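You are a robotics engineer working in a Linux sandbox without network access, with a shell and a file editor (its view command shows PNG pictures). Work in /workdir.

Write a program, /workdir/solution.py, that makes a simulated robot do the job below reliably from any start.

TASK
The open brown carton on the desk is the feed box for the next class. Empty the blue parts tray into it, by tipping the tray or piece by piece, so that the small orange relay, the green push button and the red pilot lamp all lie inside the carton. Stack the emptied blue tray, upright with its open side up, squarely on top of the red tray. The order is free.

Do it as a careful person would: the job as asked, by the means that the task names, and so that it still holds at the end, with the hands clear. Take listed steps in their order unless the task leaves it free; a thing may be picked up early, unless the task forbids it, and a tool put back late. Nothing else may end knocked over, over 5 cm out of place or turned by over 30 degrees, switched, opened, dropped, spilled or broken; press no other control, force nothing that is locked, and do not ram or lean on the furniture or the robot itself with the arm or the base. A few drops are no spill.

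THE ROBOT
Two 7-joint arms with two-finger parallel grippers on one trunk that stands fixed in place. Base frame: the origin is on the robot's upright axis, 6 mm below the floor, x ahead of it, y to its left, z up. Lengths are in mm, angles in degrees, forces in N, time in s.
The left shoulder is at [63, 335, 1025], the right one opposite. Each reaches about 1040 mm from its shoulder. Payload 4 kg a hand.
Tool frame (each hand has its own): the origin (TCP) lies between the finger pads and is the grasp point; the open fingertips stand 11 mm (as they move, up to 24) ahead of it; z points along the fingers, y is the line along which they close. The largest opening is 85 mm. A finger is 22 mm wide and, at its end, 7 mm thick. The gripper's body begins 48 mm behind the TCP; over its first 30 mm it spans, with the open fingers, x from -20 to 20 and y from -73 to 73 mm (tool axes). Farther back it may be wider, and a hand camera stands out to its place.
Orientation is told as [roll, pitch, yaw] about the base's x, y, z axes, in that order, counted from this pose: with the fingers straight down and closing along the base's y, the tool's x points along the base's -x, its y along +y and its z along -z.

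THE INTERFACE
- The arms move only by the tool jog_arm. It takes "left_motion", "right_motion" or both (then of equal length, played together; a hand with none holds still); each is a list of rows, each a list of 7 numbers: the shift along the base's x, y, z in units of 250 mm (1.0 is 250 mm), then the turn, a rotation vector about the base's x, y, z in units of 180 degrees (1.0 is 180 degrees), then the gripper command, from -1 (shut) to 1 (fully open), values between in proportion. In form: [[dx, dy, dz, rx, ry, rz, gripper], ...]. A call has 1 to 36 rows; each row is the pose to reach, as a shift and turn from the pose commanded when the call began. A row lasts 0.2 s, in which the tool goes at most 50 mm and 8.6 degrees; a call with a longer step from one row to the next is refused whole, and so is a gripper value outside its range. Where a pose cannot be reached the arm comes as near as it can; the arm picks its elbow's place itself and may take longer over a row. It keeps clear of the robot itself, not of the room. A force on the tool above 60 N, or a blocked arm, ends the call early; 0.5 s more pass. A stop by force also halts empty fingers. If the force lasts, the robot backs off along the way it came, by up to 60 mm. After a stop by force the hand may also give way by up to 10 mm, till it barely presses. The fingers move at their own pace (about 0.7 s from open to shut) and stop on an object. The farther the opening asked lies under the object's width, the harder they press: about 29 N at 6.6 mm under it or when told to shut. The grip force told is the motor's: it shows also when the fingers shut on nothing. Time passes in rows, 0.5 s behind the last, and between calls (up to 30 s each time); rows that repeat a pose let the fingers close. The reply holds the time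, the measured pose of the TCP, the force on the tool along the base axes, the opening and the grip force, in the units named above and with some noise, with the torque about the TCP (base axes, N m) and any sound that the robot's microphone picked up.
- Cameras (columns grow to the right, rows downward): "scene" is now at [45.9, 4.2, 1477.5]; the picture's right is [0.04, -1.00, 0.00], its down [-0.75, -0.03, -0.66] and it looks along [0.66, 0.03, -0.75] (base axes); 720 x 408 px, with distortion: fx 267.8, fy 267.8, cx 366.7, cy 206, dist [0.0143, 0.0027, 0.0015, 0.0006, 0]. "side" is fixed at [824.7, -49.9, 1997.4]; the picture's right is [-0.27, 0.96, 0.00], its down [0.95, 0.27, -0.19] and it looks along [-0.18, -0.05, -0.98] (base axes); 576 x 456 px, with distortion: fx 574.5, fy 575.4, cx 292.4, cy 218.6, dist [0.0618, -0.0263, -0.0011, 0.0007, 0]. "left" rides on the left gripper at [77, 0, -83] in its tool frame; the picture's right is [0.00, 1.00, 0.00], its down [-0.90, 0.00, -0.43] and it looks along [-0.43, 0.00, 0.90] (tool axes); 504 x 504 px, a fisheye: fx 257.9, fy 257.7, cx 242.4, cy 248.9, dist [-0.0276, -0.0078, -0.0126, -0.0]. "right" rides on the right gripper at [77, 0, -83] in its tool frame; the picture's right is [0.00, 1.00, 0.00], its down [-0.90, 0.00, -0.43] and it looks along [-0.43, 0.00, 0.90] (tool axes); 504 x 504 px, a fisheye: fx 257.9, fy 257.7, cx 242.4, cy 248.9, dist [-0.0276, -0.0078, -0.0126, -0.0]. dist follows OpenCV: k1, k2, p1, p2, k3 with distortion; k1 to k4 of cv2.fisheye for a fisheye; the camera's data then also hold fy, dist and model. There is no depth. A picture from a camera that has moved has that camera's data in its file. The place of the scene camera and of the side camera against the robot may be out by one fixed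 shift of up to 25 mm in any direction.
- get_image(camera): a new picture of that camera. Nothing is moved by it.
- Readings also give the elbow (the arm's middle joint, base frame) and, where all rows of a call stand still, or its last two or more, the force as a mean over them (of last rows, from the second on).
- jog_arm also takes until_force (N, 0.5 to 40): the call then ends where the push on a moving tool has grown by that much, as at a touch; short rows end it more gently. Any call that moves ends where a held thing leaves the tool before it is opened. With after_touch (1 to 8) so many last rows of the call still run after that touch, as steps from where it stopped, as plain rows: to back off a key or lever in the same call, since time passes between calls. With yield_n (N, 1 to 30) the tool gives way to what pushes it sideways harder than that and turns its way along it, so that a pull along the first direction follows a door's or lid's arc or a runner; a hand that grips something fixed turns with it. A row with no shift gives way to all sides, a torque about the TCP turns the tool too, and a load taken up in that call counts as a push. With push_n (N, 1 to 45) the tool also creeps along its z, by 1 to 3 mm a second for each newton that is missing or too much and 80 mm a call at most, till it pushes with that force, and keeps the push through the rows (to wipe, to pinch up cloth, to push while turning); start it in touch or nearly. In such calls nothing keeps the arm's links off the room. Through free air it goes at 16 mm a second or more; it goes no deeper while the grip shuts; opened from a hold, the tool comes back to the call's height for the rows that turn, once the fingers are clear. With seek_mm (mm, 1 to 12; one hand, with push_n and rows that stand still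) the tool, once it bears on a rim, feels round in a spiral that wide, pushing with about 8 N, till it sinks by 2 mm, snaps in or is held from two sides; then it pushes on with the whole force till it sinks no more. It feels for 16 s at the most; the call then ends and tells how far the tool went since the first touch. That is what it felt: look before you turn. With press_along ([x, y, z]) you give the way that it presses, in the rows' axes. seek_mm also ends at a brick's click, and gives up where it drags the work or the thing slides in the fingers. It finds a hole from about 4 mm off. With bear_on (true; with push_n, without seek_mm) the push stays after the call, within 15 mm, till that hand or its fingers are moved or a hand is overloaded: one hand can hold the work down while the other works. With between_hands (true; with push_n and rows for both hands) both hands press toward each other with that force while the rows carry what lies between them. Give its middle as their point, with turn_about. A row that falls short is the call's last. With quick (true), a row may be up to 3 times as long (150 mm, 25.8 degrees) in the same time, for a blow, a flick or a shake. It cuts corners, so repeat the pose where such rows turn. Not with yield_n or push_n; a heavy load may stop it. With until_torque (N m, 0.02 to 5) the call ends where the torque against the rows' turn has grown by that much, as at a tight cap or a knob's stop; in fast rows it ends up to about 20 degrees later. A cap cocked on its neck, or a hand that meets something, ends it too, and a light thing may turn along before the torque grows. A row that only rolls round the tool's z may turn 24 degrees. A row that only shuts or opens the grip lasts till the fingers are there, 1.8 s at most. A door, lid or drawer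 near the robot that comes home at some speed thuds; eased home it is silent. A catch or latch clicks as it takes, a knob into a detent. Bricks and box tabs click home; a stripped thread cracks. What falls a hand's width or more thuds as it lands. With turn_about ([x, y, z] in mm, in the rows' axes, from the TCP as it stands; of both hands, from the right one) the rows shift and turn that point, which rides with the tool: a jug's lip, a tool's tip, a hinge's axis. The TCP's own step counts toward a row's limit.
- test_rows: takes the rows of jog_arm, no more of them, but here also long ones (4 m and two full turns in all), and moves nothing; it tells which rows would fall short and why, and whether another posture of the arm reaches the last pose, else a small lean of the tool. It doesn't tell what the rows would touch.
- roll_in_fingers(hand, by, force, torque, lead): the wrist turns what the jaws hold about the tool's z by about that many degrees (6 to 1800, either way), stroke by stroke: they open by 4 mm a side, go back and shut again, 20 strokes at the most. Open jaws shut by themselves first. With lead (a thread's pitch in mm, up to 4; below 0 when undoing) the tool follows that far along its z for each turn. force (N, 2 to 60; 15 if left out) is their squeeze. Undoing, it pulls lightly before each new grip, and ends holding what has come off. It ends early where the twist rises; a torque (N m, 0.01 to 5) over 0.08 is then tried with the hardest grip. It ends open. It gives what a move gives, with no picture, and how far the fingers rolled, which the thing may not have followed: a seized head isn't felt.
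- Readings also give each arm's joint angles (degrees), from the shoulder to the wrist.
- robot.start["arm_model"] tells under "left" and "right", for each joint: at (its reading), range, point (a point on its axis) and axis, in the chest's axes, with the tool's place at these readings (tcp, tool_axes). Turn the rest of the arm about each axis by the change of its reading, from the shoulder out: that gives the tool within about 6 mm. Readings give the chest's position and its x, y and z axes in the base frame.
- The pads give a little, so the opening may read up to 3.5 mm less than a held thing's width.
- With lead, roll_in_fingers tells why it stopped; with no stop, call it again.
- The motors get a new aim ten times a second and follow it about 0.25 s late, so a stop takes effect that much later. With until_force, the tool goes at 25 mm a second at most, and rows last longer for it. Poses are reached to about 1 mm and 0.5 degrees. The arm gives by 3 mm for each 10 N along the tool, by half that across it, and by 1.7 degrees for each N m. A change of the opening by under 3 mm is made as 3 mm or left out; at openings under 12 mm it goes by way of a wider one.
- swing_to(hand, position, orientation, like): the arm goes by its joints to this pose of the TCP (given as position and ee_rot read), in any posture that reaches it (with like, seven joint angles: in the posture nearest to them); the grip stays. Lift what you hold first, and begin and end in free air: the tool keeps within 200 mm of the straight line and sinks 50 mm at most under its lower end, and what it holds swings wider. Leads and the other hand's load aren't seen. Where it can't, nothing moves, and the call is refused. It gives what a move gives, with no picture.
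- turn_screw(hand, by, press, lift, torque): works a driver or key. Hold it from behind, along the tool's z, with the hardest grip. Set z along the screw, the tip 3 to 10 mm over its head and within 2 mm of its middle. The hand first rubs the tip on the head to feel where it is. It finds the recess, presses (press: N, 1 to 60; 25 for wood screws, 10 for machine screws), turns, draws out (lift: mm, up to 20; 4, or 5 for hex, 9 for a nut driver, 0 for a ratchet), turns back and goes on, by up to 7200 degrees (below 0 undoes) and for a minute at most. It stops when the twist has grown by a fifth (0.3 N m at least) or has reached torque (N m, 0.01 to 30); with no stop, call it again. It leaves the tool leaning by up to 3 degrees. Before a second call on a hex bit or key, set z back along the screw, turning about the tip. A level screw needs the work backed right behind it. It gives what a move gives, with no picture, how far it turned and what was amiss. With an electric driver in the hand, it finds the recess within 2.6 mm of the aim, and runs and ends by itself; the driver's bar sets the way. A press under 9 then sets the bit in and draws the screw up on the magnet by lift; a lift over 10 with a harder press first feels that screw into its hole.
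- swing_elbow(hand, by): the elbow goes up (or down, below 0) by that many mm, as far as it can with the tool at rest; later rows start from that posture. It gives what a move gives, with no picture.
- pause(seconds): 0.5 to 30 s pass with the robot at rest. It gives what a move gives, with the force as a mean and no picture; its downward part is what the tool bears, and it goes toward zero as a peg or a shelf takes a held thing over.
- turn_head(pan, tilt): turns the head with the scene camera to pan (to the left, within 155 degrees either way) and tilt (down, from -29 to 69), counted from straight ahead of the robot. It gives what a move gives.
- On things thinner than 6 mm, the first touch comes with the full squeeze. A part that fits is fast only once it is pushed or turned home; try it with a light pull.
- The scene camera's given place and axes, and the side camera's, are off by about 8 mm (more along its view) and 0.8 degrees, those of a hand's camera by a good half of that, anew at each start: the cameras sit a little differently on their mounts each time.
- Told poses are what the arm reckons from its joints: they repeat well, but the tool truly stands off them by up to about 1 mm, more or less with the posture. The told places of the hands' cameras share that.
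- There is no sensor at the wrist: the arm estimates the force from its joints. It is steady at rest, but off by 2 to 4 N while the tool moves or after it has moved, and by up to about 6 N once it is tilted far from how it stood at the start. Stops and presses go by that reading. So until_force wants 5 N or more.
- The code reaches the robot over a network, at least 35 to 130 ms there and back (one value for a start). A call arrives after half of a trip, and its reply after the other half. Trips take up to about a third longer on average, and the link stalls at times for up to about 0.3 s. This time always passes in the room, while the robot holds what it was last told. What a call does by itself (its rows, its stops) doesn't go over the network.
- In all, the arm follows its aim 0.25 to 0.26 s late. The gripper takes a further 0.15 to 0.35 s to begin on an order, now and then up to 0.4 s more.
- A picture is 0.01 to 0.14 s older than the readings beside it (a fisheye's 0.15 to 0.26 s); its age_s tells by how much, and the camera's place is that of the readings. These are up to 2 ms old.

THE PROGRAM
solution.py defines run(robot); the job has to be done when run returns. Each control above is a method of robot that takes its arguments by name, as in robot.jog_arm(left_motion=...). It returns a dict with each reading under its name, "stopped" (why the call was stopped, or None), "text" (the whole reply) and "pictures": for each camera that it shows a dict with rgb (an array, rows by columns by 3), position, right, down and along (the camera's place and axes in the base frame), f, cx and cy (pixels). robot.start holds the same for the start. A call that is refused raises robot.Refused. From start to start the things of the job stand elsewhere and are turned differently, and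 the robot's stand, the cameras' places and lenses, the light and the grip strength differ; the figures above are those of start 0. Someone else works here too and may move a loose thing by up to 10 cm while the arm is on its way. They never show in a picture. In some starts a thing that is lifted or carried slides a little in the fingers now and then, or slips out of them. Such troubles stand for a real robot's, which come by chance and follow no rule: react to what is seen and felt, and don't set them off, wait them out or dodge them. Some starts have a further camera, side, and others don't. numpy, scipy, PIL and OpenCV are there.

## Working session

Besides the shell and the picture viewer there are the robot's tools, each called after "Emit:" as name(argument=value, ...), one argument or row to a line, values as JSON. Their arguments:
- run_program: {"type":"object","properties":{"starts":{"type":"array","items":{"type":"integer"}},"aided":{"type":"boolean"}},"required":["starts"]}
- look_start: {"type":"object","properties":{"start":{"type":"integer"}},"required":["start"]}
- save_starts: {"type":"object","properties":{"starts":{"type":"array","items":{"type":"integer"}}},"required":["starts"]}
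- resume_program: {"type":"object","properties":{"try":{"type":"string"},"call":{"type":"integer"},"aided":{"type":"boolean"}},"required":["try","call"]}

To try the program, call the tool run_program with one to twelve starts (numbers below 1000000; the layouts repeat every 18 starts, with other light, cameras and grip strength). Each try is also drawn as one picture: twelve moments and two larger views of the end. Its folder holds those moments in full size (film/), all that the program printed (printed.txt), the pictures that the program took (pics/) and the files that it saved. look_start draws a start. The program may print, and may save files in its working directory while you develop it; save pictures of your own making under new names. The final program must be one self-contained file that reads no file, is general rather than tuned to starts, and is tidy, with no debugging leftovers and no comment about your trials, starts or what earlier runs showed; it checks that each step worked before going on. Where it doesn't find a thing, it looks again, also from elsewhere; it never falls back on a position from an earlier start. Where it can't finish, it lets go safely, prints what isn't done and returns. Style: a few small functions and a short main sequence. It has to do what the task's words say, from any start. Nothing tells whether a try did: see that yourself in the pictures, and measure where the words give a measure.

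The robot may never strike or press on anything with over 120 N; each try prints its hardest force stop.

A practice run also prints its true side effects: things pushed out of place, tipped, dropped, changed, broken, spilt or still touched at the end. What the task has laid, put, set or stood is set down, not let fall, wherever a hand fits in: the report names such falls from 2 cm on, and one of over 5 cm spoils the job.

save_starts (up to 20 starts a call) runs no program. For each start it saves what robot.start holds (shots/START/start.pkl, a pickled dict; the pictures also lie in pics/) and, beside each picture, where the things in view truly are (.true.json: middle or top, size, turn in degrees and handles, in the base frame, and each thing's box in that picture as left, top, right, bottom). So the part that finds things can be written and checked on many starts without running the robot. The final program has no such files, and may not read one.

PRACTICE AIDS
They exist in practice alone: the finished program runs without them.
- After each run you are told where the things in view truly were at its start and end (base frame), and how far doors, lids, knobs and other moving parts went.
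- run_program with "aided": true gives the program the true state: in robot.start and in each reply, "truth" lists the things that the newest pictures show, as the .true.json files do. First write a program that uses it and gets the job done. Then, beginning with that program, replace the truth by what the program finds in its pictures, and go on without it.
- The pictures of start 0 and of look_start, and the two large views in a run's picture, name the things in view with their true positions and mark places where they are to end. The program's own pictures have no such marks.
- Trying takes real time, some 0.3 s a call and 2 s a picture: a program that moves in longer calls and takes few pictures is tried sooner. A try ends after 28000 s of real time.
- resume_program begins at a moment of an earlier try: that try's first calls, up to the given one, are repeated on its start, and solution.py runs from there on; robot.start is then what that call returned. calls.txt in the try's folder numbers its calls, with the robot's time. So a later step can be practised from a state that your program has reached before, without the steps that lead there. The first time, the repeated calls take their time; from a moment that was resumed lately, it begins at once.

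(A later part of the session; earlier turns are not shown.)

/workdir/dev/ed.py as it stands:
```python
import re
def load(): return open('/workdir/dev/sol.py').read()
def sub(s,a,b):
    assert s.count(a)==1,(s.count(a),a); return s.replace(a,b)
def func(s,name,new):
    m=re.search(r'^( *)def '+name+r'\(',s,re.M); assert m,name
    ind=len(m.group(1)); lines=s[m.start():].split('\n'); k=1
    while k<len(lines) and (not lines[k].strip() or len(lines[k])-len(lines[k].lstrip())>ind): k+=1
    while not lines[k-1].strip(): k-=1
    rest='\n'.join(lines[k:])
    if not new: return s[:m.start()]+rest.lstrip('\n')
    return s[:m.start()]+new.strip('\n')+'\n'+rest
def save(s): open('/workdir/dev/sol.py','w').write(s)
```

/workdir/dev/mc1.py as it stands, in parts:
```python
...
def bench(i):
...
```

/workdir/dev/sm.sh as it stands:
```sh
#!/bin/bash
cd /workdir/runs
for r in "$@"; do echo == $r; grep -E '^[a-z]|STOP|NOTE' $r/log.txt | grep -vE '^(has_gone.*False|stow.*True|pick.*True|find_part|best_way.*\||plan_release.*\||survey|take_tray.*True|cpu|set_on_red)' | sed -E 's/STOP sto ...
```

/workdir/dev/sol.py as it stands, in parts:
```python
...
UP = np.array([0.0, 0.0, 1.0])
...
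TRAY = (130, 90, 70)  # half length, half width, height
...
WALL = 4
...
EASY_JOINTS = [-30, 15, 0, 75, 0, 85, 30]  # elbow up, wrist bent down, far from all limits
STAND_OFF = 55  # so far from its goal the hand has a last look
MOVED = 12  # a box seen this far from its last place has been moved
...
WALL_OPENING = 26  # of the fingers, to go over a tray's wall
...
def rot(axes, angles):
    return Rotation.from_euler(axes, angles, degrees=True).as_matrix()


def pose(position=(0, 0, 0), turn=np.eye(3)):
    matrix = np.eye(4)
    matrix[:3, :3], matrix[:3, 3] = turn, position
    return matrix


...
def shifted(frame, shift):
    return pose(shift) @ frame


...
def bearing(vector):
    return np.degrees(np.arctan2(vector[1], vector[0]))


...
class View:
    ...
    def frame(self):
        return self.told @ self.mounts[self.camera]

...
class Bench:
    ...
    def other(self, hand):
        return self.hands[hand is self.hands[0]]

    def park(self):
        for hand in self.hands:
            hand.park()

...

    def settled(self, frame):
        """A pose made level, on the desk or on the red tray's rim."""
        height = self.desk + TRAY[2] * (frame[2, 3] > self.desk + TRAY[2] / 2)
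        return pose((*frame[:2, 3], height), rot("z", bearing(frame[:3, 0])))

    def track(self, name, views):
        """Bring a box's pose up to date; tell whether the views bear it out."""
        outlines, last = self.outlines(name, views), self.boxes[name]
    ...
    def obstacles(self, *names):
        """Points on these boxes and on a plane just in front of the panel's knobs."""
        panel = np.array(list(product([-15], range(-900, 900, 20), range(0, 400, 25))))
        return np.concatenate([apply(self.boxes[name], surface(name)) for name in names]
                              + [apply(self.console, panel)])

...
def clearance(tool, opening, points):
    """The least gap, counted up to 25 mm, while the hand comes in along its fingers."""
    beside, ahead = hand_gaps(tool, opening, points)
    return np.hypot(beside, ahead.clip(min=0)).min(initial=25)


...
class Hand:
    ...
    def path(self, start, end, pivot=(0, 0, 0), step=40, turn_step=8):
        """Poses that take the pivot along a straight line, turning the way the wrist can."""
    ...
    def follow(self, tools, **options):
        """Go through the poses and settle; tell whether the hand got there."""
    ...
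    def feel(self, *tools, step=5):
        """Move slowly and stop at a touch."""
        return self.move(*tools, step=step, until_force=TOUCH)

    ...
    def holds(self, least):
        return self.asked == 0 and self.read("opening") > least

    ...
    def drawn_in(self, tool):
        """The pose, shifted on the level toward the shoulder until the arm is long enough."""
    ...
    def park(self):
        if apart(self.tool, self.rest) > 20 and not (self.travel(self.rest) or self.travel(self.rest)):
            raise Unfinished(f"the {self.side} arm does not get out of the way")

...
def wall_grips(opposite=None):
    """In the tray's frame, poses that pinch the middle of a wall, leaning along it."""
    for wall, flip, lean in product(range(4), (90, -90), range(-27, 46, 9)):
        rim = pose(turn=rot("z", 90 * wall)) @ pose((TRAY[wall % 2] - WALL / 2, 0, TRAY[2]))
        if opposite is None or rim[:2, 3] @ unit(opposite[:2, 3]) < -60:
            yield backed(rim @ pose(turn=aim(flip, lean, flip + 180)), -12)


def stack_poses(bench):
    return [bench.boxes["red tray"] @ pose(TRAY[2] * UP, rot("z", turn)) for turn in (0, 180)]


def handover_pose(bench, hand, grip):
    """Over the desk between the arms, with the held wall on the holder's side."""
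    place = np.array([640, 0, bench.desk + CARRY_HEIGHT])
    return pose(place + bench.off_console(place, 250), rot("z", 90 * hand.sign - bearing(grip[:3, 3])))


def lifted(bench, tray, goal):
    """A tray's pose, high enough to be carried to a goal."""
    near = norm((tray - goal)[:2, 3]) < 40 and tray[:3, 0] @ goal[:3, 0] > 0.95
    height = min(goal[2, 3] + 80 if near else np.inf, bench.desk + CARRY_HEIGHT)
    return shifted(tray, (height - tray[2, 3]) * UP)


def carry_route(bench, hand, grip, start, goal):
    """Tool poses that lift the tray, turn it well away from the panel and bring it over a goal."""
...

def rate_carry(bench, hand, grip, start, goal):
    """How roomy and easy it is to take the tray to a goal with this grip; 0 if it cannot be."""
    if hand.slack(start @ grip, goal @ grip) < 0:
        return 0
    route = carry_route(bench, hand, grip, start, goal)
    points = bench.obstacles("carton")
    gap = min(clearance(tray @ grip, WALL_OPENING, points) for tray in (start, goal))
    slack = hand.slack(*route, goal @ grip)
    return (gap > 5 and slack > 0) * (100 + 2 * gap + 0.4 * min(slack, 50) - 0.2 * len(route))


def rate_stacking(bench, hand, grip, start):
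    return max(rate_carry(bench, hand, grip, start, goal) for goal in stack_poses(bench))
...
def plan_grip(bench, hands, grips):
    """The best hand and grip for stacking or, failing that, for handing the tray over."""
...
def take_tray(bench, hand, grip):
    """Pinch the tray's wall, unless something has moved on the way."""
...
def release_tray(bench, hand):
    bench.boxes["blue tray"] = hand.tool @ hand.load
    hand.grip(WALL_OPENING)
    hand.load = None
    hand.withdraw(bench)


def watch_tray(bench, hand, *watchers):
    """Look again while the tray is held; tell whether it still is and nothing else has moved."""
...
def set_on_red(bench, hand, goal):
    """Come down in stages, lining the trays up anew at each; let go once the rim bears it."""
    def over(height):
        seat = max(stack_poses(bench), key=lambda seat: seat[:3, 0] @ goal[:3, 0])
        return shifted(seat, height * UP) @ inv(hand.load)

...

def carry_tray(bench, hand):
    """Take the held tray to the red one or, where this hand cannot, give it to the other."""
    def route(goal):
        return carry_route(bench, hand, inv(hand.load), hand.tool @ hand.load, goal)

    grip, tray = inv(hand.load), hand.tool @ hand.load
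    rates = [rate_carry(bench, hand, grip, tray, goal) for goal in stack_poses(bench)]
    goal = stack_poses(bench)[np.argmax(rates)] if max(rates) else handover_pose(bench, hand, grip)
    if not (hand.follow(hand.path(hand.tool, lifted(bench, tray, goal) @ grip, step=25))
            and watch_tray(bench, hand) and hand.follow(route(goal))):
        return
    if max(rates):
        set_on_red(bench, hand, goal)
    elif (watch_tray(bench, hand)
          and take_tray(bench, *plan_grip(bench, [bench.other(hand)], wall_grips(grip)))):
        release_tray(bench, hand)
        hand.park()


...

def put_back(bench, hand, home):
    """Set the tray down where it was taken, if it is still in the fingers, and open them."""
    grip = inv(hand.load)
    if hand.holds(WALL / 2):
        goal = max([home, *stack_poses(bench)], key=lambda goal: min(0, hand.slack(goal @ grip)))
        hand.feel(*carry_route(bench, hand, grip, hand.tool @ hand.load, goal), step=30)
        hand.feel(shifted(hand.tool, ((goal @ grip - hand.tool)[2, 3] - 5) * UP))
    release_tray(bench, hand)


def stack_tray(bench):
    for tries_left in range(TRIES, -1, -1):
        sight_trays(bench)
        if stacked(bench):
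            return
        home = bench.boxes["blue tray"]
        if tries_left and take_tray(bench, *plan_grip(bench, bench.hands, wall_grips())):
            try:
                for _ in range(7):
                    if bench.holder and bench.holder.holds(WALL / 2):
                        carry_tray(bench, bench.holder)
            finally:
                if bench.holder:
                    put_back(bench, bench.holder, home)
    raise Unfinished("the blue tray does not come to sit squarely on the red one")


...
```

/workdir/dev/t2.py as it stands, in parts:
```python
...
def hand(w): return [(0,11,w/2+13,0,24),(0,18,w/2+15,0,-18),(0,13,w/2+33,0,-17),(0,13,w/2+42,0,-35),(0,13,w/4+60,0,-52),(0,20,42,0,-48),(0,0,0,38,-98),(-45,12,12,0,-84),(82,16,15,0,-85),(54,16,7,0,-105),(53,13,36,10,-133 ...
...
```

```bash
cd /workdir/dev; python - <<'E'
from ed import *
s=load()
s=func(s,'settled','''
    def settled(self, frame):
        """A pose made level, on the red tray's rim if it is over that, else on the desk."""
        *beside, above = (frame - self.boxes["red tray"])[:3, 3]
        height = self.desk + TRAY[2] * (above > TRAY[2] / 2 and norm(beside) < TRAY[1])
        return pose((*frame[:2, 3], height), rot("z", bearing(frame[:3, 0])))
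''')
s=func(s,'rate_carry','''
def rate_carry(bench, hand, grip, start, goal):
    """How roomy and easy it is to take the tray to a goal with this grip; 0 if it cannot be."""
    least = 0 if hand.load is None else -12  # a grip once taken may use up the reserve
    if hand.slack(start @ grip, goal @ grip) < least:
        return 0
    route = carry_route(bench, hand, grip, start, goal)
    points = bench.obstacles("carton")
    gap = min(clearance(tray @ grip, WALL_OPENING, points) for tray in (start, goal))
    slack = hand.slack(*route, goal @ grip)
    return (gap > 6 + least / 3 and slack > least) * (100 + 2 * gap + 0.4 * min(slack, 50) - 0.2 * len(route))
''')
s=func(s,'carry_tray','''
def carry(bench, hand, goal):
    """Lift the held tray, check on it and bring it over a goal; tell whether it got there."""
    def route():
        return carry_route(bench, hand, inv(hand.load), hand.tool @ hand.load, goal)

    lift = hand.path(hand.tool, lifted(bench, hand.tool @ hand.load, goal) @ inv(hand.load), step=25)
    return (hand.follow([hand.drawn_in(tool) for tool in lift]) and watch_tray(bench, hand)
            and hand.follow([hand.drawn_in(tool) for tool in route()]))


def pass_tray_on(bench, hand):
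    """Take the held tray to the red one or, where this hand cannot, give it to the other."""
    grip, tray = inv(hand.load), hand.tool @ hand.load
    rates = [rate_carry(bench, hand, grip, tray, goal) for goal in stack_poses(bench)]
    goal, middle = stack_poses(bench)[np.argmax(rates)], handover_pose(bench, hand, grip)
    if max(rates):
        if carry(bench, hand, goal):
            set_on_red(bench, hand, goal)
    elif (rate_carry(bench, hand, grip, tray, middle) and carry(bench, hand, middle)
          and watch_tray(bench, hand)
          and take_tray(bench, *plan_grip(bench, [bench.other(hand)], wall_grips(grip)))):
        release_tray(bench, hand)
        hand.park()
''')
s=sub(s,'carry_tray(bench, bench.holder)','pass_tray_on(bench, bench.holder)')
s=func(s,'put_back','''
def put_back(bench, hand, home):
    """Set the tray down where it was taken, if it is still in the fingers, and open them."""
    if hand.holds(WALL / 2):
        goal = max([home, *stack_poses(bench)],
                   key=lambda goal: min(-12, hand.slack(goal @ inv(hand.load))))
        if carry(bench, hand, goal) or hand.holds(WALL / 2) and carry(bench, hand, goal):
            hand.feel(shifted(goal, -8 * UP) @ inv(hand.load))
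    release_tray(bench, hand)
''')
save(s)
E
grep -n "def put_back" -A12 sol.py
```

```text
1086:def put_back(bench, hand, home):
1087-    """Set the tray down where it was taken, if it is still in the fingers, and open them."""
1088-    if hand.holds(WALL / 2):
1089-        goal = max([home, *stack_poses(bench)],
1090-                   key=lambda goal: min(-12, hand.slack(goal @ inv(hand.load))))
1091-        if carry(bench, hand, goal) or hand.holds(WALL / 2) and carry(bench, hand, goal):
1092-            hand.feel(shifted(goal, -8 * UP) @ inv(hand.load))
1093-    release_tray(bench, hand)
1094-
1095-
1096-def stack_tray(bench):
1097-    for tries_left in range(TRIES, -1, -1):
1098-        sight_trays(bench)
```

```bash
cd /workdir/dev; python - <<'E'
from ed import *
s=load()
s=func(s,'put_back','''
def put_back(bench, hand, home):
    """Set the tray down where it was taken, if it is still in the fingers, and open them."""
    goal = max([home, *stack_poses(bench)],
               key=lambda goal: min(-RESERVE, hand.slack(goal @ inv(hand.load))))
    for _ in range(3):
        if not hand.holds(WALL / 2) or carry(bench, hand, goal):
            break
    if hand.holds(WALL / 2):
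        hand.feel(shifted(hand.tool, ((goal - hand.tool @ hand.load)[2, 3] - 8) * UP))
    release_tray(bench, hand)
''')
s=func(s,'rate_carry','''
def rate_carry(bench, hand, grip, start, goal):
    """How roomy and easy it is to take the tray to a goal with this grip; 0 if it cannot be."""
    least_slack, least_gap = (0, 6) if hand.load is None else (-RESERVE, 2)
    if hand.slack(start @ grip, goal @ grip) < least_slack:
        return 0
    route, points = carry_route(bench, hand, grip, start, goal), bench.obstacles("carton")
    gap = min(clearance(tray @ grip, WALL_OPENING, points) for tray in (start, goal))
    slack = hand.slack(*route, goal @ grip)
    if gap < least_gap or slack < least_slack:
        return 0
    return 100 + 2 * gap + 0.4 * min(slack, 50) - 0.2 * len(route)
''')
s=sub(s,'''STAND_OFF = 55''','''RESERVE = 12  # of the arm's reach: kept in planning, used up only once a tray is held
STAND_OFF = 55''')
s=sub(s,'return shifted(seat, height * UP) @ inv(hand.load)','return hand.drawn_in(shifted(seat, height * UP) @ inv(hand.load))')
save(s)
E
cat sol.py tail.py > ../solution.py; python -m pyflakes sol.py 2>&1 | head; timeout 500 python mc2.py 1 54
```

```text
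python3.13: No module named pyflakes
Counter({'rel lr': 54, 'direct right': 34, 'handover left': 14, 'handover left long': 5, 'direct left': 1}) 0.5399112171596951
```

Emit:
run_program(
  starts=[100,101,102,103,104,105,106,107,108,109,110,111],
)

```text
start 100: the program ran to its end; ended at 326 s after 166 calls; force stops 0; side effects: none; picture: runs/018_start100/film.png
truly, at the start (base frame, mm): relay middle [700.0, 94.0, 833.0], turned 5.0 degrees; open carton middle [646.0, -103.0, 916.0], turned 2.0 degrees; spare button middle [693.0, 182.0, 843.0], turned 5.0 degrees; pilot lamp middle [687.0, 251.0, 846.0], turned 5.0 degrees; parts tray middle [693.0, 182.0, 853.0], turned 95.0 degrees; parts tray middle [727.0, -352.0, 853.0], turned -178.0 degrees
truly, at the end (base frame, mm): relay middle [607.0, -163.0, 833.0], turned -177.0 degrees; open carton middle [646.0, -103.0, 916.0], turned 2.0 degrees; spare button middle [623.0, -75.0, 840.0], turned -173.0 degrees; pilot lamp middle [620.0, -110.0, 846.0], turned -172.0 degrees; parts tray middle [729.0, -354.0, 923.0], turned 1.0 degrees; parts tray middle [727.0, -352.0, 853.0], turned -178.0 degrees; clamp meter second range knob middle [693.0, 463.0, 863.0], turned to 0.0 degrees (shut 0.0, open 150.0); second clamp meter jaw trigger middle [644.0, 434.0, 835.0], turned to -0.0 degrees (shut 0.0, open 28.0); clamp meter middle [691.0, 463.0, 835.0], turned 95.0 degrees; second power console emergency stop button middle [857.0, 607.0, 898.0], slid to 0.0 (shut 0.0, open 8.0)
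truly, parts that move: clamp meter second range knob turns from 0 (shut) to 150 (open) degrees: 0 at the start, 0 to 0 on the way, 0 at the end; second clamp meter jaw trigger turns from 0 (shut) to 28 (open) degrees: -0 at the start, -0 to -0 on the way, -0 at the end; second power console emergency stop button slides from 0 (shut) to 8 (open) mm: 0 at the start, 0 to 0 on the way, 0 at the end; second power console voltage knob turns from 0 (shut) to 228 (open) degrees: -0 at the start, -0 to -0 on the way, -0 at the end; second logic module gate knob turns from 0 (shut) to 100 (open) degrees: -0 at the start, -0 to -0 on the way, -0 at the end; second logic module second input switch turns from -7 (shut) to 7 (open) degrees: -7 at the start, -7 to -7 on the way, -7 at the end; second resistance box hundreds knob turns from 0 (shut) to 270 (open) degrees: 270 at the start, 270 to 270 on the way, 270 at the end; second logic module first input switch turns from -7 (shut) to 7 (open) degrees: -7 at the start, -7 to -7 on the way, -7 at the end
Done: the three parts are in the carton and the blue tray is stacked on the red one

start 101: the program ran to its end; ended at 319 s after 168 calls; force stops 0; side effects: none; picture: runs/018_start101/film.png
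truly, at the start (base frame, mm): relay middle [671.0, 212.0, 821.0], turned 6.0 degrees; open carton middle [692.0, 23.0, 904.0], turned 3.0 degrees; spare button middle [662.0, 300.0, 831.0], turned 6.0 degrees; pilot lamp middle [655.0, 370.0, 834.0], turned 6.0 degrees; parts tray middle [662.0, 300.0, 841.0], turned 96.0 degrees; parts tray middle [746.0, -298.0, 841.0], turned 34.0 degrees
truly, at the end (base frame, mm): relay middle [745.0, 9.0, 821.0], turned -178.0 degrees; open carton middle [693.0, 23.0, 904.0], turned 3.0 degrees; spare button middle [779.0, 72.0, 831.0], turned 93.0 degrees; pilot lamp middle [678.0, 38.0, 824.0], turned -157.0 degrees; parts tray middle [745.0, -296.0, 911.0], turned 34.0 degrees; parts tray middle [746.0, -298.0, 841.0], turned 34.0 degrees; clamp meter second range knob middle [657.0, 581.0, 851.0], turned to 0.0 degrees (shut 0.0, open 150.0); second clamp meter jaw trigger middle [609.0, 552.0, 823.0], turned to -0.0 degrees (shut 0.0, open 28.0); clamp meter middle [655.0, 581.0, 823.0], turned 96.0 degrees
truly, parts that move: clamp meter second range knob turns from 0 (shut) to 150 (open) degrees: 0 at the start, 0 to 0 on the way, 0 at the end; second clamp meter jaw trigger turns from 0 (shut) to 28 (open) degrees: -0 at the start, -0 to -0 on the way, -0 at the end; second power console voltage knob turns from 0 (shut) to 228 (open) degrees: -0 at the start, -0 to -0 on the way, -0 at the end; second logic module second input switch turns from -7 (shut) to 7 (open) degrees: -7 at the start, -7 to -7 on the way, -7 at the end; second logic module gate knob turns from 0 (shut) to 100 (open) degrees: -0 at the start, -0 to -0 on the way, -0 at the end; second logic module first input switch turns from -7 (shut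) to 7 (open) degrees: -7 at the start, -7 to -7 on the way, -7 at the end; second power console start button slides from 0 (shut) to 3 (open) mm: -0 at the start, -0 to -0 on the way, -0 at the end; second signal generator power switch turns from -7 (shut) to 7 (open) degrees: -7 at the start, -7 to -7 on the way, -7 at the end
Done: the three parts are in the carton and the blue tray is stacked on the red one

start 102: the program ran to its end; ended at 456 s after 249 calls; force stops 0; side effects: none; picture: runs/018_start102/film.png
truly, at the start (base frame, mm): relay middle [680.0, 24.0, 832.0], turned -5.0 degrees; open carton middle [641.0, -194.0, 915.0], turned 12.0 degrees; spare button middle [688.0, 112.0, 842.0], turned -5.0 degrees; pilot lamp middle [694.0, 182.0, 844.0], turned -5.0 degrees; parts tray middle [688.0, 112.0, 852.0], turned 85.0 degrees; parts tray middle [597.0, -480.0, 852.0], turned 39.0 degrees
truly, at the end (base frame, mm): relay middle [733.0, -190.0, 832.0], turned -164.0 degrees; open carton middle [641.0, -194.0, 915.0], turned 12.0 degrees; spare button middle [698.0, -200.0, 836.0], turned 91.0 degrees; pilot lamp middle [546.0, -153.0, 847.0], turned 135.0 degrees; parts tray middle [597.0, -479.0, 922.0], turned 39.0 degrees; parts tray middle [597.0, -480.0, 852.0], turned 39.0 degrees; second clamp meter jaw trigger middle [685.0, 369.0, 834.0], turned to -0.0 degrees (shut 0.0, open 28.0); clamp meter second range knob middle [738.0, 389.0, 861.0], turned to 0.0 degrees (shut 0.0, open 150.0); second delay timer power switch middle [881.0, -651.0, 1229.0], turned to -7.0 degrees (shut -7.0, open 7.0); second delay timer delay knob middle [886.0, -552.0, 1282.0], turned to 0.0 degrees (shut 0.0, open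 140.0); second power console direct voltage knob middle [858.0, -436.0, 937.0], turned to 0.0 degrees (shut 0.0, open 240.0); clamp meter middle [736.0, 389.0, 834.0], turned 85.0 degrees; second milliammeter input switch middle [898.0, -469.0, 1252.0], turned to -7.0 degrees (shut -7.0, open 7.0)
truly, parts that move: second clamp meter jaw trigger turns from 0 (shut) to 28 (open) degrees: -0 at the start, -0 to -0 on the way, -0 at the end; clamp meter second range knob turns from 0 (shut) to 150 (open) degrees: 0 at the start, 0 to 0 on the way, 0 at the end; second delay timer power switch turns from -7 (shut) to 7 (open) degrees: -7 at the start, -7 to -7 on the way, -7 at the end; second power console direct voltage knob turns from 0 (shut) to 240 (open) degrees: 0 at the start, 0 to 0 on the way, 0 at the end; second delay timer delay knob turns from 0 (shut) to 140 (open) degrees: 0 at the start, 0 to 0 on the way, 0 at the end; second milliammeter input switch turns from -7 (shut) to 7 (open) degrees: -7 at the start, -7 to -7 on the way, -7 at the end; second power console voltage knob turns from 0 (shut) to 228 (open) degrees: -0 at the start, -0 to -0 on the way, -0 at the end; second logic module gate knob turns from 0 (shut) to 100 (open) degrees: -0 at the start, -0 to -0 on the way, -0 at the end
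Done: the three parts are in the carton and the blue tray is stacked on the red one

start 103: the program ran to its end; ended at 315 s after 166 calls; force stops 0; side effects: none; picture: runs/018_start103/film.png
truly, at the start (base frame, mm): relay middle [756.0, 99.0, 821.0], turned 5.0 degrees; open carton middle [734.0, -132.0, 904.0], turned 2.0 degrees; spare button middle [749.0, 186.0, 832.0], turned 5.0 degrees; pilot lamp middle [743.0, 256.0, 834.0], turned 5.0 degrees; parts tray middle [749.0, 186.0, 842.0], turned 95.0 degrees; parts tray middle [777.0, -432.0, 842.0], turned 81.0 degrees
truly, at the end (base frame, mm): relay middle [763.0, -149.0, 824.0], turned 80.0 degrees; open carton middle [734.0, -131.0, 904.0], turned 2.0 degrees; spare button middle [780.0, -107.0, 832.0], turned 68.0 degrees; pilot lamp middle [805.0, -67.0, 824.0], turned 102.0 degrees; parts tray middle [779.0, -433.0, 912.0], turned 80.0 degrees; parts tray middle [777.0, -432.0, 842.0], turned 81.0 degrees; second clamp meter jaw trigger middle [699.0, 439.0, 824.0], turned to -0.0 degrees (shut 0.0, open 28.0); clamp meter second range knob middle [749.0, 468.0, 851.0], turned to 0.0 degrees (shut 0.0, open 150.0); clamp meter middle [747.0, 467.0, 824.0], turned 95.0 degrees
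truly, parts that move: second clamp meter jaw trigger turns from 0 (shut) to 28 (open) degrees: -0 at the start, -0 to -0 on the way, -0 at the end; clamp meter second range knob turns from 0 (shut) to 150 (open) degrees: 0 at the start, 0 to 0 on the way, 0 at the end; second power console voltage knob turns from 0 (shut) to 228 (open) degrees: -0 at the start, -0 to -0 on the way, -0 at the end; second logic module gate knob turns from 0 (shut) to 100 (open) degrees: -0 at the start, -0 to -0 on the way, -0 at the end; second logic module second input switch turns from -7 (shut) to 7 (open) degrees: -7 at the start, -7 to -7 on the way, -7 at the end; second logic module first input switch turns from -7 (shut) to 7 (open) degrees: -7 at the start, -7 to -7 on the way, -7 at the end; second resistance box hundreds knob turns from 0 (shut) to 270 (open) degrees: 270 at the start, 270 to 270 on the way, 270 at the end; second desk left drawer slides from 0 (shut) to 320 (open) mm: 0 at the start, 0 to 0 on the way, 0 at the end
Done: the three parts are in the carton and the blue tray is stacked on the red one

start 104: the program ran to its end; ended at 327 s after 178 calls; force stops 0; side effects: none; picture: runs/018_start104/film.png
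truly, at the start (base frame, mm): relay middle [701.0, 33.0, 816.0], turned -3.0 degrees; open carton middle [638.0, -198.0, 899.0], turned 84.0 degrees; spare button middle [706.0, 121.0, 826.0], turned -3.0 degrees; pilot lamp middle [711.0, 191.0, 828.0], turned -3.0 degrees; parts tray middle [706.0, 121.0, 836.0], turned 87.0 degrees; parts tray middle [639.0, -462.0, 836.0], turned -180.0 degrees
truly, at the end (base frame, mm): relay middle [676.0, -261.0, 816.0], turned -171.0 degrees; open carton middle [638.0, -198.0, 899.0], turned 84.0 degrees; spare button middle [603.0, -163.0, 820.0], turned -169.0 degrees; pilot lamp middle [573.0, -225.0, 819.0], turned 172.0 degrees; parts tray middle [640.0, -460.0, 906.0], turned 0.0 degrees; parts tray middle [639.0, -462.0, 836.0], turned -180.0 degrees; second clamp meter jaw trigger middle [694.0, 378.0, 818.0], turned to -0.0 degrees (shut 0.0, open 28.0); clamp meter second range knob middle [747.0, 399.0, 845.0], turned to 0.0 degrees (shut 0.0, open 150.0)
truly, parts that move: second clamp meter jaw trigger turns from 0 (shut) to 28 (open) degrees: -0 at the start, -0 to -0 on the way, -0 at the end; clamp meter second range knob turns from 0 (shut) to 150 (open) degrees: 0 at the start, 0 to 0 on the way, 0 at the end; second power console voltage knob turns from 0 (shut) to 228 (open) degrees: -0 at the start, -0 to -0 on the way, -0 at the end; second logic module gate knob turns from 0 (shut) to 100 (open) degrees: -0 at the start, -0 to -0 on the way, -0 at the end; second logic module second input switch turns from -7 (shut) to 7 (open) degrees: -7 at the start, -7 to -7 on the way, -7 at the end; second logic module first input switch turns from -7 (shut) to 7 (open) degrees: -7 at the start,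 -7 to -7 on the way, -7 at the end; second resistance box hundreds knob turns from 0 (shut) to 270 (open) degrees: 270 at the start, 270 to 270 on the way, 270 at the end; second desk left drawer slides from 0 (shut) to 320 (open) mm: 0 at the start, 0 to 0 on the way, 0 at the end
Done: the three parts are in the carton and the blue tray is stacked on the red one

start 105: the program ran to its end; ended at 319 s after 165 calls; force stops 0; side effects: none; picture: runs/018_start105/film.png
truly, at the start (base frame, mm): relay middle [681.0, 103.0, 826.0], turned 1.0 degrees; open carton middle [661.0, -138.0, 909.0], turned -3.0 degrees; spare button middle [679.0, 191.0, 836.0], turned 1.0 degrees; pilot lamp middle [678.0, 261.0, 839.0], turned 1.0 degrees; parts tray middle [679.0, 191.0, 846.0], turned 91.0 degrees; parts tray middle [662.0, -431.0, 846.0], turned 118.0 degrees
truly, at the end (base frame, mm): relay middle [669.0, -107.0, 826.0], turned 149.0 degrees; open carton middle [661.0, -138.0, 909.0], turned -3.0 degrees; spare button middle [706.0, -120.0, 836.0], turned 145.0 degrees; pilot lamp middle [698.0, -197.0, 829.0], turned -119.0 degrees; parts tray middle [663.0, -432.0, 916.0], turned 118.0 degrees; parts tray middle [662.0, -431.0, 846.0], turned 118.0 degrees; clamp meter second range knob middle [698.0, 472.0, 856.0], turned to 0.0 degrees (shut 0.0, open 150.0); second clamp meter jaw trigger middle [647.0, 447.0, 828.0], turned to -0.0 degrees (shut 0.0, open 28.0); clamp meter middle [696.0, 472.0, 828.0], turned 91.0 degrees
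truly, parts that move: clamp meter second range knob turns from 0 (shut) to 150 (open) degrees: 0 at the start, 0 to 0 on the way, 0 at the end; second clamp meter jaw trigger turns from 0 (shut) to 28 (open) degrees: -0 at the start, -0 to -0 on the way, -0 at the end; second power console voltage knob turns from 0 (shut) to 228 (open) degrees: -0 at the start, -0 to -0 on the way, -0 at the end; second logic module gate knob turns from 0 (shut) to 100 (open) degrees: -0 at the start, -0 to -0 on the way, -0 at the end; second logic module second input switch turns from -7 (shut) to 7 (open) degrees: -7 at the start, -7 to -7 on the way, -7 at the end; second logic module first input switch turns from -7 (shut) to 7 (open) degrees: -7 at the start, -7 to -7 on the way, -7 at the end; second desk left drawer slides from 0 (shut) to 320 (open) mm: 0 at the start, 0 to 0 on the way, 0 at the end; second resistance box hundreds knob turns from 0 (shut) to 270 (open) degrees: 270 at the start, 270 to 270 on the way, 270 at the end
Done: the three parts are in the carton and the blue tray is stacked on the red one

start 106: the program ran to its end; ended at 347 s after 186 calls; force stops 0; side effects: none; picture: runs/018_start106/film.png
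truly, at the start (base frame, mm): relay middle [766.0, 176.0, 816.0], turned -5.0 degrees; open carton middle [721.0, -85.0, 899.0], turned -21.0 degrees; spare button middle [773.0, 263.0, 826.0], turned -5.0 degrees; pilot lamp middle [778.0, 333.0, 829.0], turned -5.0 degrees; parts tray middle [773.0, 263.0, 836.0], turned 85.0 degrees; parts tray middle [703.0, -365.0, 836.0], turned 73.0 degrees
truly, at the end (base frame, mm): relay middle [752.0, -95.0, 816.0], turned 136.0 degrees; open carton middle [721.0, -84.0, 899.0], turned -21.0 degrees; spare button middle [786.0, -47.0, 820.0], turned -53.0 degrees; pilot lamp middle [799.0, -111.0, 819.0], turned -31.0 degrees; parts tray middle [702.0, -364.0, 906.0], turned 74.0 degrees; parts tray middle [703.0, -365.0, 836.0], turned 73.0 degrees; second clamp meter jaw trigger middle [765.0, 520.0, 818.0], turned to -0.0 degrees (shut 0.0, open 28.0); clamp meter second range knob middle [819.0, 541.0, 846.0], turned to 0.0 degrees (shut 0.0, open 150.0)
truly, parts that move: second clamp meter jaw trigger turns from 0 (shut) to 28 (open) degrees: -0 at the start, -0 to -0 on the way, -0 at the end; clamp meter second range knob turns from 0 (shut) to 150 (open) degrees: 0 at the start, 0 to 0 on the way, 0 at the end; second power console voltage knob turns from 0 (shut) to 228 (open) degrees: -0 at the start, -0 to -0 on the way, -0 at the end; second logic module first input switch turns from -7 (shut) to 7 (open) degrees: -7 at the start, -7 to -7 on the way, -7 at the end; second logic module second input switch turns from -7 (shut) to 7 (open) degrees: -7 at the start, -7 to -7 on the way, -7 at the end; second power console start button slides from 0 (shut) to 3 (open) mm: -0 at the start, -0 to -0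 on the way, -0 at the end; second logic module gate knob turns from 0 (shut) to 100 (open) degrees: -0 at the start, -0 to -0 on the way, -0 at the end; second signal generator power switch turns from -7 (shut) to 7 (open) degrees: -7 at the start, -7 to -7 on the way, -7 at the end
Done: the three parts are in the carton and the blue tray is stacked on the red one

start 107: the program ran to its end; ended at 375 s after 205 calls; force stops 0; side effects: none; picture: runs/018_start107/film.png
truly, at the start (base frame, mm): relay middle [765.0, 229.0, 831.0], turned 0.0 degrees; open carton middle [701.0, -86.0, 914.0], turned 105.0 degrees; spare button middle [764.0, 317.0, 841.0], turned 0.0 degrees; pilot lamp middle [763.0, 387.0, 843.0], turned 0.0 degrees; parts tray middle [764.0, 317.0, 851.0], turned 90.0 degrees; parts tray middle [791.0, -341.0, 851.0], turned 168.0 degrees
truly, at the end (base frame, mm): relay middle [652.0, -27.0, 831.0], turned 49.0 degrees; open carton middle [701.0, -86.0, 914.0], turned 105.0 degrees; spare button middle [694.0, -86.0, 835.0], turned 3.0 degrees; pilot lamp middle [650.0, -135.0, 833.0], turned -164.0 degrees; parts tray middle [791.0, -342.0, 921.0], turned -12.0 degrees; parts tray middle [791.0, -341.0, 851.0], turned 168.0 degrees; second clamp meter jaw trigger middle [734.0, 572.0, 833.0], turned to -0.0 degrees (shut 0.0, open 28.0); clamp meter second range knob middle [786.0, 597.0, 860.0], turned to 0.0 degrees (shut 0.0, open 150.0); clamp meter middle [784.0, 597.0, 833.0], turned 90.0 degrees
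truly, parts that move: second clamp meter jaw trigger turns from 0 (shut) to 28 (open) degrees: -0 at the start, -0 to -0 on the way, -0 at the end; clamp meter second range knob turns from 0 (shut) to 150 (open) degrees: 0 at the start, 0 to 0 on the way, 0 at the end; second power console voltage knob turns from 0 (shut) to 228 (open) degrees: -0 at the start, -0 to -0 on the way, -0 at the end; second desk left drawer slides from 0 (shut) to 320 (open) mm: 0 at the start, 0 to 0 on the way, 0 at the end; second power console start button slides from 0 (shut) to 3 (open) mm: -0 at the start, -0 to -0 on the way, -0 at the end; second logic module second input switch turns from -7 (shut) to 7 (open) degrees: -7 at the start, -7 to -7 on the way, -7 at the end; second logic module gate knob turns from 0 (shut) to 100 (open) degrees: -0 at the start, -0 to -0 on the way, -0 at the end; second logic module first input switch turns from -7 (shut) to 7 (open) degrees: -7 at the start, -7 to -7 on the way, -7 at the end
Done: the three parts are in the carton and the blue tray is stacked on the red one

start 108: the program ran to its end; ended at 492 s after 265 calls; force stops 0; side effects: none; picture: runs/018_start108/film.png
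truly, at the start (base frame, mm): relay middle [744.0, 101.0, 827.0], turned -6.0 degrees; open carton middle [704.0, -119.0, 910.0], turned 92.0 degrees; spare button middle [752.0, 189.0, 837.0], turned -6.0 degrees; pilot lamp middle [759.0, 258.0, 840.0], turned -6.0 degrees; parts tray middle [752.0, 189.0, 847.0], turned 84.0 degrees; parts tray middle [707.0, -448.0, 847.0], turned -178.0 degrees
truly, at the end (base frame, mm): relay middle [739.0, -114.0, 830.0], turned -155.0 degrees; open carton middle [724.0, -142.0, 910.0], turned 91.0 degrees; spare button middle [768.0, -208.0, 831.0], turned 149.0 degrees; pilot lamp middle [685.0, -103.0, 830.0], turned -17.0 degrees; parts tray middle [709.0, -449.0, 917.0], turned 2.0 degrees; parts tray middle [707.0, -448.0, 847.0], turned -178.0 degrees; second clamp meter jaw trigger middle [750.0, 446.0, 829.0], turned to -0.0 degrees (shut 0.0, open 28.0); clamp meter second range knob middle [803.0, 465.0, 857.0], turned to 0.0 degrees (shut 0.0, open 150.0)
truly, parts that move: second clamp meter jaw trigger turns from 0 (shut) to 28 (open) degrees: -0 at the start, -0 to -0 on the way, -0 at the end; clamp meter second range knob turns from 0 (shut) to 150 (open) degrees: 0 at the start, 0 to 0 on the way, 0 at the end; second power console voltage knob turns from 0 (shut) to 228 (open) degrees: -0 at the start, -0 to -0 on the way, -0 at the end; second logic module first input switch turns from -7 (shut) to 7 (open) degrees: -7 at the start, -7 to -7 on the way, -7 at the end; second logic module second input switch turns from -7 (shut) to 7 (open) degrees: -7 at the start, -7 to -7 on the way, -7 at the end; second power console start button slides from 0 (shut) to 3 (open) mm: -0 at the start, -0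 to -0 on the way, -0 at the end; second signal generator power switch turns from -7 (shut) to 7 (open) degrees: -7 at the start, -7 to -7 on the way, -7 at the end; second logic module gate knob turns from 0 (shut) to 100 (open) degrees: -0 at the start, -0 to -0 on the way, -0 at the end
Done: the three parts are in the carton and the blue tray is stacked on the red one

start 109: the program ran to its end; ended at 292 s after 152 calls; force stops 0; side effects: none; picture: runs/018_start109/film.png
truly, at the start (base frame, mm): relay middle [687.0, 116.0, 829.0], turned -6.0 degrees; open carton middle [689.0, -63.0, 912.0], turned -17.0 degrees; spare button middle [697.0, 204.0, 839.0], turned -6.0 degrees; pilot lamp middle [704.0, 273.0, 842.0], turned -6.0 degrees; parts tray middle [697.0, 204.0, 849.0], turned 84.0 degrees; parts tray middle [614.0, -449.0, 849.0], turned 91.0 degrees
truly, at the end (base frame, mm): relay middle [760.0, -63.0, 836.0], turned 11.0 degrees; open carton middle [689.0, -62.0, 912.0], turned -17.0 degrees; spare button middle [748.0, -28.0, 836.0], turned -168.0 degrees; pilot lamp middle [761.0, -106.0, 832.0], turned -86.0 degrees; parts tray middle [613.0, -448.0, 919.0], turned 91.0 degrees; parts tray middle [614.0, -449.0, 849.0], turned 91.0 degrees; second clamp meter jaw trigger middle [697.0, 461.0, 831.0], turned to -0.0 degrees (shut 0.0, open 28.0); clamp meter second range knob middle [751.0, 480.0, 859.0], turned to 0.0 degrees (shut 0.0, open 150.0); clamp meter middle [749.0, 480.0, 831.0], turned 84.0 degrees
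truly, parts that move: second clamp meter jaw trigger turns from 0 (shut) to 28 (open) degrees: -0 at the start, -0 to -0 on the way, -0 at the end; clamp meter second range knob turns from 0 (shut) to 150 (open) degrees: 0 at the start, 0 to 0 on the way, 0 at the end; second power console voltage knob turns from 0 (shut) to 228 (open) degrees: -0 at the start, -0 to -0 on the way, -0 at the end; second logic module gate knob turns from 0 (shut) to 100 (open) degrees: -0 at the start, -0 to -0 on the way, -0 at the end; second logic module second input switch turns from -7 (shut) to 7 (open) degrees: -7 at the start, -7 to -7 on the way, -7 at the end; second logic module first input switch turns from -7 (shut) to 7 (open) degrees: -7 at the start, -7 to -7 on the way, -7 at the end; second desk left drawer slides from 0 (shut) to 320 (open) mm: 0 at the start, 0 to 0 on the way, 0 at the end; second resistance box hundreds knob turns from 0 (shut) to 270 (open) degrees: 270 at the start, 270 to 270 on the way, 270 at the end
Done: the three parts are in the carton and the blue tray is stacked on the red one

start 110: the program ran to its end; ended at 488 s after 260 calls; force stops 0; side effects: none; picture: runs/018_start110/film.png
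truly, at the start (base frame, mm): relay middle [656.0, 266.0, 824.0], turned 5.0 degrees; open carton middle [695.0, 40.0, 907.0], turned -110.0 degrees; spare button middle [648.0, 354.0, 834.0], turned 5.0 degrees; pilot lamp middle [642.0, 424.0, 836.0], turned 5.0 degrees; parts tray middle [648.0, 354.0, 844.0], turned 95.0 degrees; parts tray middle [714.0, -318.0, 844.0], turned -22.0 degrees
truly, at the end (base frame, mm): relay middle [780.0, 105.0, 827.0], turned 158.0 degrees; open carton middle [696.0, 40.0, 907.0], turned -110.0 degrees; spare button middle [743.0, 88.0, 828.0], turned 174.0 degrees; pilot lamp middle [726.0, 39.0, 836.0], turned 109.0 degrees; parts tray middle [715.0, -317.0, 914.0], turned -22.0 degrees; parts tray middle [714.0, -318.0, 844.0], turned -22.0 degrees; second clamp meter jaw trigger middle [598.0, 606.0, 826.0], turned to -0.0 degrees (shut 0.0, open 28.0); clamp meter second range knob middle [647.0, 635.0, 853.0], turned to 0.0 degrees (shut 0.0, open 150.0); clamp meter middle [645.0, 635.0, 826.0], turned 95.0 degrees; second signal generator waveform knob middle [888.0, 585.0, 1229.0], turned to -0.0 degrees (shut 0.0, open 100.0); second power console emergency stop button middle [827.0, 602.0, 889.0], slid to 0.0 (shut 0.0, open 8.0); second signal generator power switch middle [901.0, 491.0, 1229.0], turned to -7.0 degrees (shut -7.0, open 7.0); second power console stop button middle [858.0, 539.0, 889.0], slid to -0.0 (shut 0.0, open 3.0)
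truly, parts that move: second clamp meter jaw trigger turns from 0 (shut) to 28 (open) degrees: -0 at the start, -0 to -0 on the way, -0 at the end; clamp meter second range knob turns from 0 (shut) to 150 (open) degrees: 0 at the start, 0 to 0 on the way, 0 at the end; second power console emergency stop button slides from 0 (shut) to 8 (open) mm: 0 at the start, 0 to 0 on the way, 0 at the end; second signal generator power switch turns from -7 (shut) to 7 (open) degrees: -7 at the start, -7 to -7 on the way, -7 at the end; second power console stop button slides from 0 (shut) to 3 (open) mm: -0 at the start, -0 to -0 on the way, -0 at the end; second signal generator waveform knob turns from 0 (shut) to 100 (open) degrees: -0 at the start, -0 to -0 on the way, -0 at the end; second power console voltage knob turns from 0 (shut) to 228 (open) degrees: -0 at the start, -0 to -0 on the way, -0 at the end; second power console start button slides from 0 (shut) to 3 (open) mm: -0 at the start, -0 to -0 on the way, -0 at the end
Done: the three parts are in the carton and the blue tray is stacked on the red one

start 111: the program ran to its end; ended at 298 s after 152 calls; force stops 0; side effects: none; picture: runs/018_start111/film.png
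truly, at the start (base frame, mm): relay middle [764.0, -55.0, 822.0], turned -7.0 degrees; open carton middle [761.0, -250.0, 905.0], turned -24.0 degrees; spare button middle [774.0, 32.0, 832.0], turned -7.0 degrees; pilot lamp middle [783.0, 102.0, 834.0], turned -7.0 degrees; parts tray middle [774.0, 32.0, 842.0], turned 83.0 degrees; parts tray middle [676.0, -548.0, 842.0], turned -31.0 degrees
truly, at the end (base frame, mm): relay middle [810.0, -210.0, 829.0], turned 155.0 degrees; open carton middle [761.0, -251.0, 905.0], turned -24.0 degrees; spare button middle [844.0, -263.0, 829.0], turned 115.0 degrees; pilot lamp middle [700.0, -192.0, 825.0], turned 66.0 degrees; parts tray middle [677.0, -548.0, 912.0], turned -31.0 degrees; parts tray middle [676.0, -548.0, 842.0], turned -31.0 degrees
truly, parts that move: second clamp meter jaw trigger turns from 0 (shut) to 28 (open) degrees: -0 at the start, -0 to -0 on the way, -0 at the end; clamp meter second range knob turns from 0 (shut) to 150 (open) degrees: 0 at the start, 0 to 0 on the way, 0 at the end; second power console voltage knob turns from 0 (shut) to 228 (open) degrees: -0 at the start, -0 to -0 on the way, -0 at the end; second logic module gate knob turns from 0 (shut) to 100 (open) degrees: -0 at the start, -0 to -0 on the way, -0 at the end; second logic module second input switch turns from -7 (shut) to 7 (open) degrees: -7 at the start, -7 to -7 on the way, -7 at the end; second resistance box hundreds knob turns from 0 (shut) to 270 (open) degrees: 270 at the start, 270 to 270 on the way, 270 at the end; second logic module first input switch turns from -7 (shut) to 7 (open) degrees: -7 at the start, -7 to -7 on the way, -7 at the end; second desk left drawer slides from 0 (shut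) to 320 (open) mm: 0 at the start, 0 to 0 on the way, 0 at the end
Done: the three parts are in the carton and the blue tray is stacked on the red one
```

```bash
cd /workdir/dev; ./sm.sh $(cd ../runs; ls -d 018_*) | grep -vE 'ELBOW|^stacked|heard: thud$|^plan_grip' | sed -E 's/ q \[[^]]*\]//; s/STOP stopped in row [0-9]+ \([a-z]+ hand\): the held.*/SLIP/' | cut -c1-200; ls ../runs/018_start108 | grep -v pkl
```

```text
== 018_start100
has_gone S(button blue tray [693.2 180.9] [29. 32.] 5) -> True 0s
pick S(button blue tray [693.2 180.9] [29. 32.] 5) left (693.2 180.9 846.0|0.0 0.0 94.7) 48.71 -> False 1s
   #156 t311 R set_on_red/feel [733.3, -265.0, 947.4] o 4.0 TOUCH [-0.6, 0.1, 0.4] NOTE stopped in row 6 (right hand): the force on the tool changed by as much as was asked; the commanded p
== 018_start101
   #159 t305 R set_on_red/feel [641.1, -370.5, 936.0] o 4.0 TOUCH [0.4, 0.9, 0.9] NOTE stopped in row 7 (right hand): the force on the tool changed by as much as was asked; the commanded po
== 018_start102
   #62 t144 L move_part/stow [633.9, 53.9, 1082.1] o 0.0 SLIP
stow left -> False 0s
   #107 t221 L pick/withdraw [642.7, 92.4, 1080.5] o 0.0 SLIP
pick S(button blue tray [679.3  77.8] [47. 28.] 9) left (679.3 77.8 844.9|0.0 0.0 -170.9) 48.06 -> False 1s
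   #120 t247 L pick/withdraw [688.9, 90.8, 970.9] o 0.0 SLIP
pick S(button blue tray [688.5  91.3] [46. 29.] 26) left (688.5 91.3 844.9|0.0 0.0 26.1) 48.59 -> False 1s
   #135 t275 L drag/feel [687.4, 46.5, 880.0] o 0.0 TOUCH [-1.1, 0.4, 1.7] NOTE stopped in row 16 (left hand): the force on the tool changed by as much as was asked; the commanded pose now
drag S(button blue tray [685.9  47.1] [47. 28.] 56) left (687.0 46.5 871.0|-2.0 0.0 60.0) 0 -> None 1s
   #153 t309 L pick/withdraw [685.8, 66.0, 957.9] o 0.0 SLIP
pick S(button blue tray [685.6  66.3] [47. 28.] 53) left (685.6 66.3 844.9|0.0 0.0 53.0) 48.38 -> False 1s
   #169 t336 L pick/withdraw [645.4, 100.8, 971.7] o 25.9 SLIP
pick S(button blue tray [632.2  99.5] [46. 34.] 59) left (634.6 99.6 847.8|6.0 -9.0 148.8) 55.79 -> False 1s
   #240 t442 R set_on_red/feel [548.1, -406.2, 949.4] o 4.0 TOUCH [1.4, -1.2, -2.7] NOTE stopped in row 6 (right hand): the force on the tool changed by as much as was asked; the comman
== 018_start103
has_gone S(button blue tray [749.7 187.4] [29. 31.] 7) -> True 0s
pick S(button blue tray [749.7 187.4] [29. 31.] 7) left (749.5 189.1 835.5|0.0 9.0 97.0) 49.00 -> False 1s
== 018_start104
   #144 t285 R set_on_red/feel [511.3, -467.5, 931.9] o 3.9 TOUCH [0.1, 0.2, 3.2] NOTE stopped in row 6 (right hand): the force on the tool changed by as much as was asked; the commanded 
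   #169 t312 R set_on_red/feel [510.7, -466.3, 931.9] o 3.9 TOUCH [1.1, -0.2, 0.9] NOTE stopped in row 4 (right hand): the force on the tool changed by as much as was asked; the commanded
== 018_start105
   #61 t145 L pick/withdraw [679.2, 192.0, 941.2] o 0.0 SLIP
pick S(button blue tray [679.2 191.7] [33. 29.] 90) left (679.2 191.7 840.7|0.0 0.0 89.8) 48.83 -> False 1s
   #155 t304 R set_on_red/feel [730.0, -541.1, 945.9] o 4.0 TOUCH [-0.1, -1.4, 1.1] NOTE stopped in row 6 (right hand): the force on the tool changed by as much as was asked; the commanded
== 018_start106
   #121 t252 L pass_tray_on/carry [789.1, 391.7, 1074.9] o 0.0 SLIP
   #177 t334 R set_on_red/feel [670.5, -488.8, 931.6] o 4.0 TOUCH [0.4, -0.2, -0.9] NOTE stopped in row 7 (right hand): the force on the tool changed by as much as was asked; the commanded 
== 018_start107
   #63 t147 L move_part/stow [686.9, 112.8, 1080.6] o 0.0 SLIP
stow left -> False 0s
   #141 t279 L pass_tray_on/carry [675.7, 318.7, 987.7] o 0.0 SLIP
== 018_start108
   #45 t109 L stow/feel [721.0, -106.6, 1018.0] o 28.3 TOUCH [-1.9, 0.6, 1.5] NOTE stopped in row 18 (left hand): the force on the tool changed by as much as was asked; the commanded pose
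   #53 t118 L stow/feel [720.2, -86.7, 1016.3] o 28.3 TOUCH [-2.1, -0.6, 3.9] NOTE stopped in row 18 (left hand): the force on the tool changed by as much as was asked; the commanded pose
   #61 t127 L stow/feel [720.7, -89.5, 1014.4] o 27.9 TOUCH [-1.4, 0.5, 2.6] NOTE stopped in row 18 (left hand): the force on the tool changed by as much as was asked; the commanded pose 
   #69 t136 L stow/feel [723.6, -92.3, 1012.8] o 27.9 TOUCH [-2.3, 0.0, 3.5] NOTE stopped in row 19 (left hand): the force on the tool changed by as much as was asked; the commanded pose 
stow left -> False 3s
   #94 t196 L stow/feel [725.8, -96.8, 1008.5] o 30.0 TOUCH [-3.2, -0.5, 2.5] NOTE stopped in row 20 (left hand): the force on the tool changed by as much as was asked; the commanded pose
   #102 t206 L stow/feel [725.8, -96.6, 1008.4] o 30.0 TOUCH [-3.2, 0.3, 2.4] NOTE stopped in row 20 (left hand): the force on the tool changed by as much as was asked; the commanded pose
   #110 t215 L stow/feel [726.9, -96.3, 1008.3] o 30.0 TOUCH [-4.7, -0.6, 1.2] NOTE stopped in row 20 (left hand): the force on the tool changed by as much as was asked; the commanded pos
   #118 t225 L stow/feel [729.1, -98.9, 1008.1] o 30.0 TOUCH [-3.4, 0.6, 1.2] NOTE stopped in row 21 (left hand): the force on the tool changed by as much as was asked; the commanded pose
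stow left -> False 2s
   #149 t291 L stow/feel [735.6, -106.3, 1007.6] o 27.6 TOUCH [-3.2, -2.3, 2.8] NOTE stopped in row 4 (left hand): the force on the tool changed by as much as was asked; the commanded pos
   #256 t477 R set_on_red/feel [581.4, -462.9, 943.8] o 4.0 TOUCH [-0.6, 1.5, 0.5] NOTE stopped in row 5 (right hand): the force on the tool changed by as much as was asked; the commanded
== 018_start109
   #143 t276 R set_on_red/feel [524.2, -441.5, 943.6] o 3.9 TOUCH [-2.1, -0.1, -2.4] NOTE stopped in row 5 (right hand): the force on the tool changed by as much as was asked; the comma
== 018_start110
   #61 t142 L pick/withdraw [648.8, 354.0, 1056.1] o 0.0 SLIP
pick S(button blue tray [649.6 353.9] [27. 33.] 2) left (649.6 353.9 836.2|0.0 0.0 92.0) 48 -> False 1s
   #101 t220 L pick/withdraw [646.8, 368.1, 965.5] o 0.0 SLIP
pick S(button blue tray [647.2 367.7] [29. 32.] 11) left (647.2 367.7 836.2|0.0 0.0 101.1) 48.60 -> False 1s
best_way -> None 0s
   #116 t245 L drag/feel [591.1, 430.5, 873.1] o 0.0 TOUCH [-0.4, 0.9, 0.3] NOTE stopped in row 15 (left hand): the force on the tool changed by as much as was asked; the commanded pose no
drag S(button blue tray [589.9 430.3] [29. 47.] 18) left (591.1 430.3 862.3|0.0 2.0 180.0) 0 -> None 1s
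   #133 t277 L drag/feel [640.3, 399.4, 872.9] o 0.0 TOUCH [0.2, 2.1, 0.9] NOTE stopped in row 14 (left hand): the force on the tool changed by as much as was asked; the commanded pose now
drag S(button blue tray [638.4 398.9] [28. 47.] 18) left (639.7 398.9 862.3|-1.7 -1.0 60.0) 0 -> None 1s
   #185 t364 L pass_tray_on/carry [557.5, 350.5, 979.0] o 0.0 SLIP
take_tray left (3.7 88.0 58.6|0.0 18.0 180.0) -> False 1s
== 018_start111
   #143 t284 R set_on_red/feel [730.5, -476.6, 939.4] o 3.9 TOUCH [1.5, -0.1, -1.1] NOTE stopped in row 6 (right hand): the force on the tool changed by as much as was asked; the commanded
calls.txt
film
film.png
log.txt
pics
printed.txt
solution.py
```

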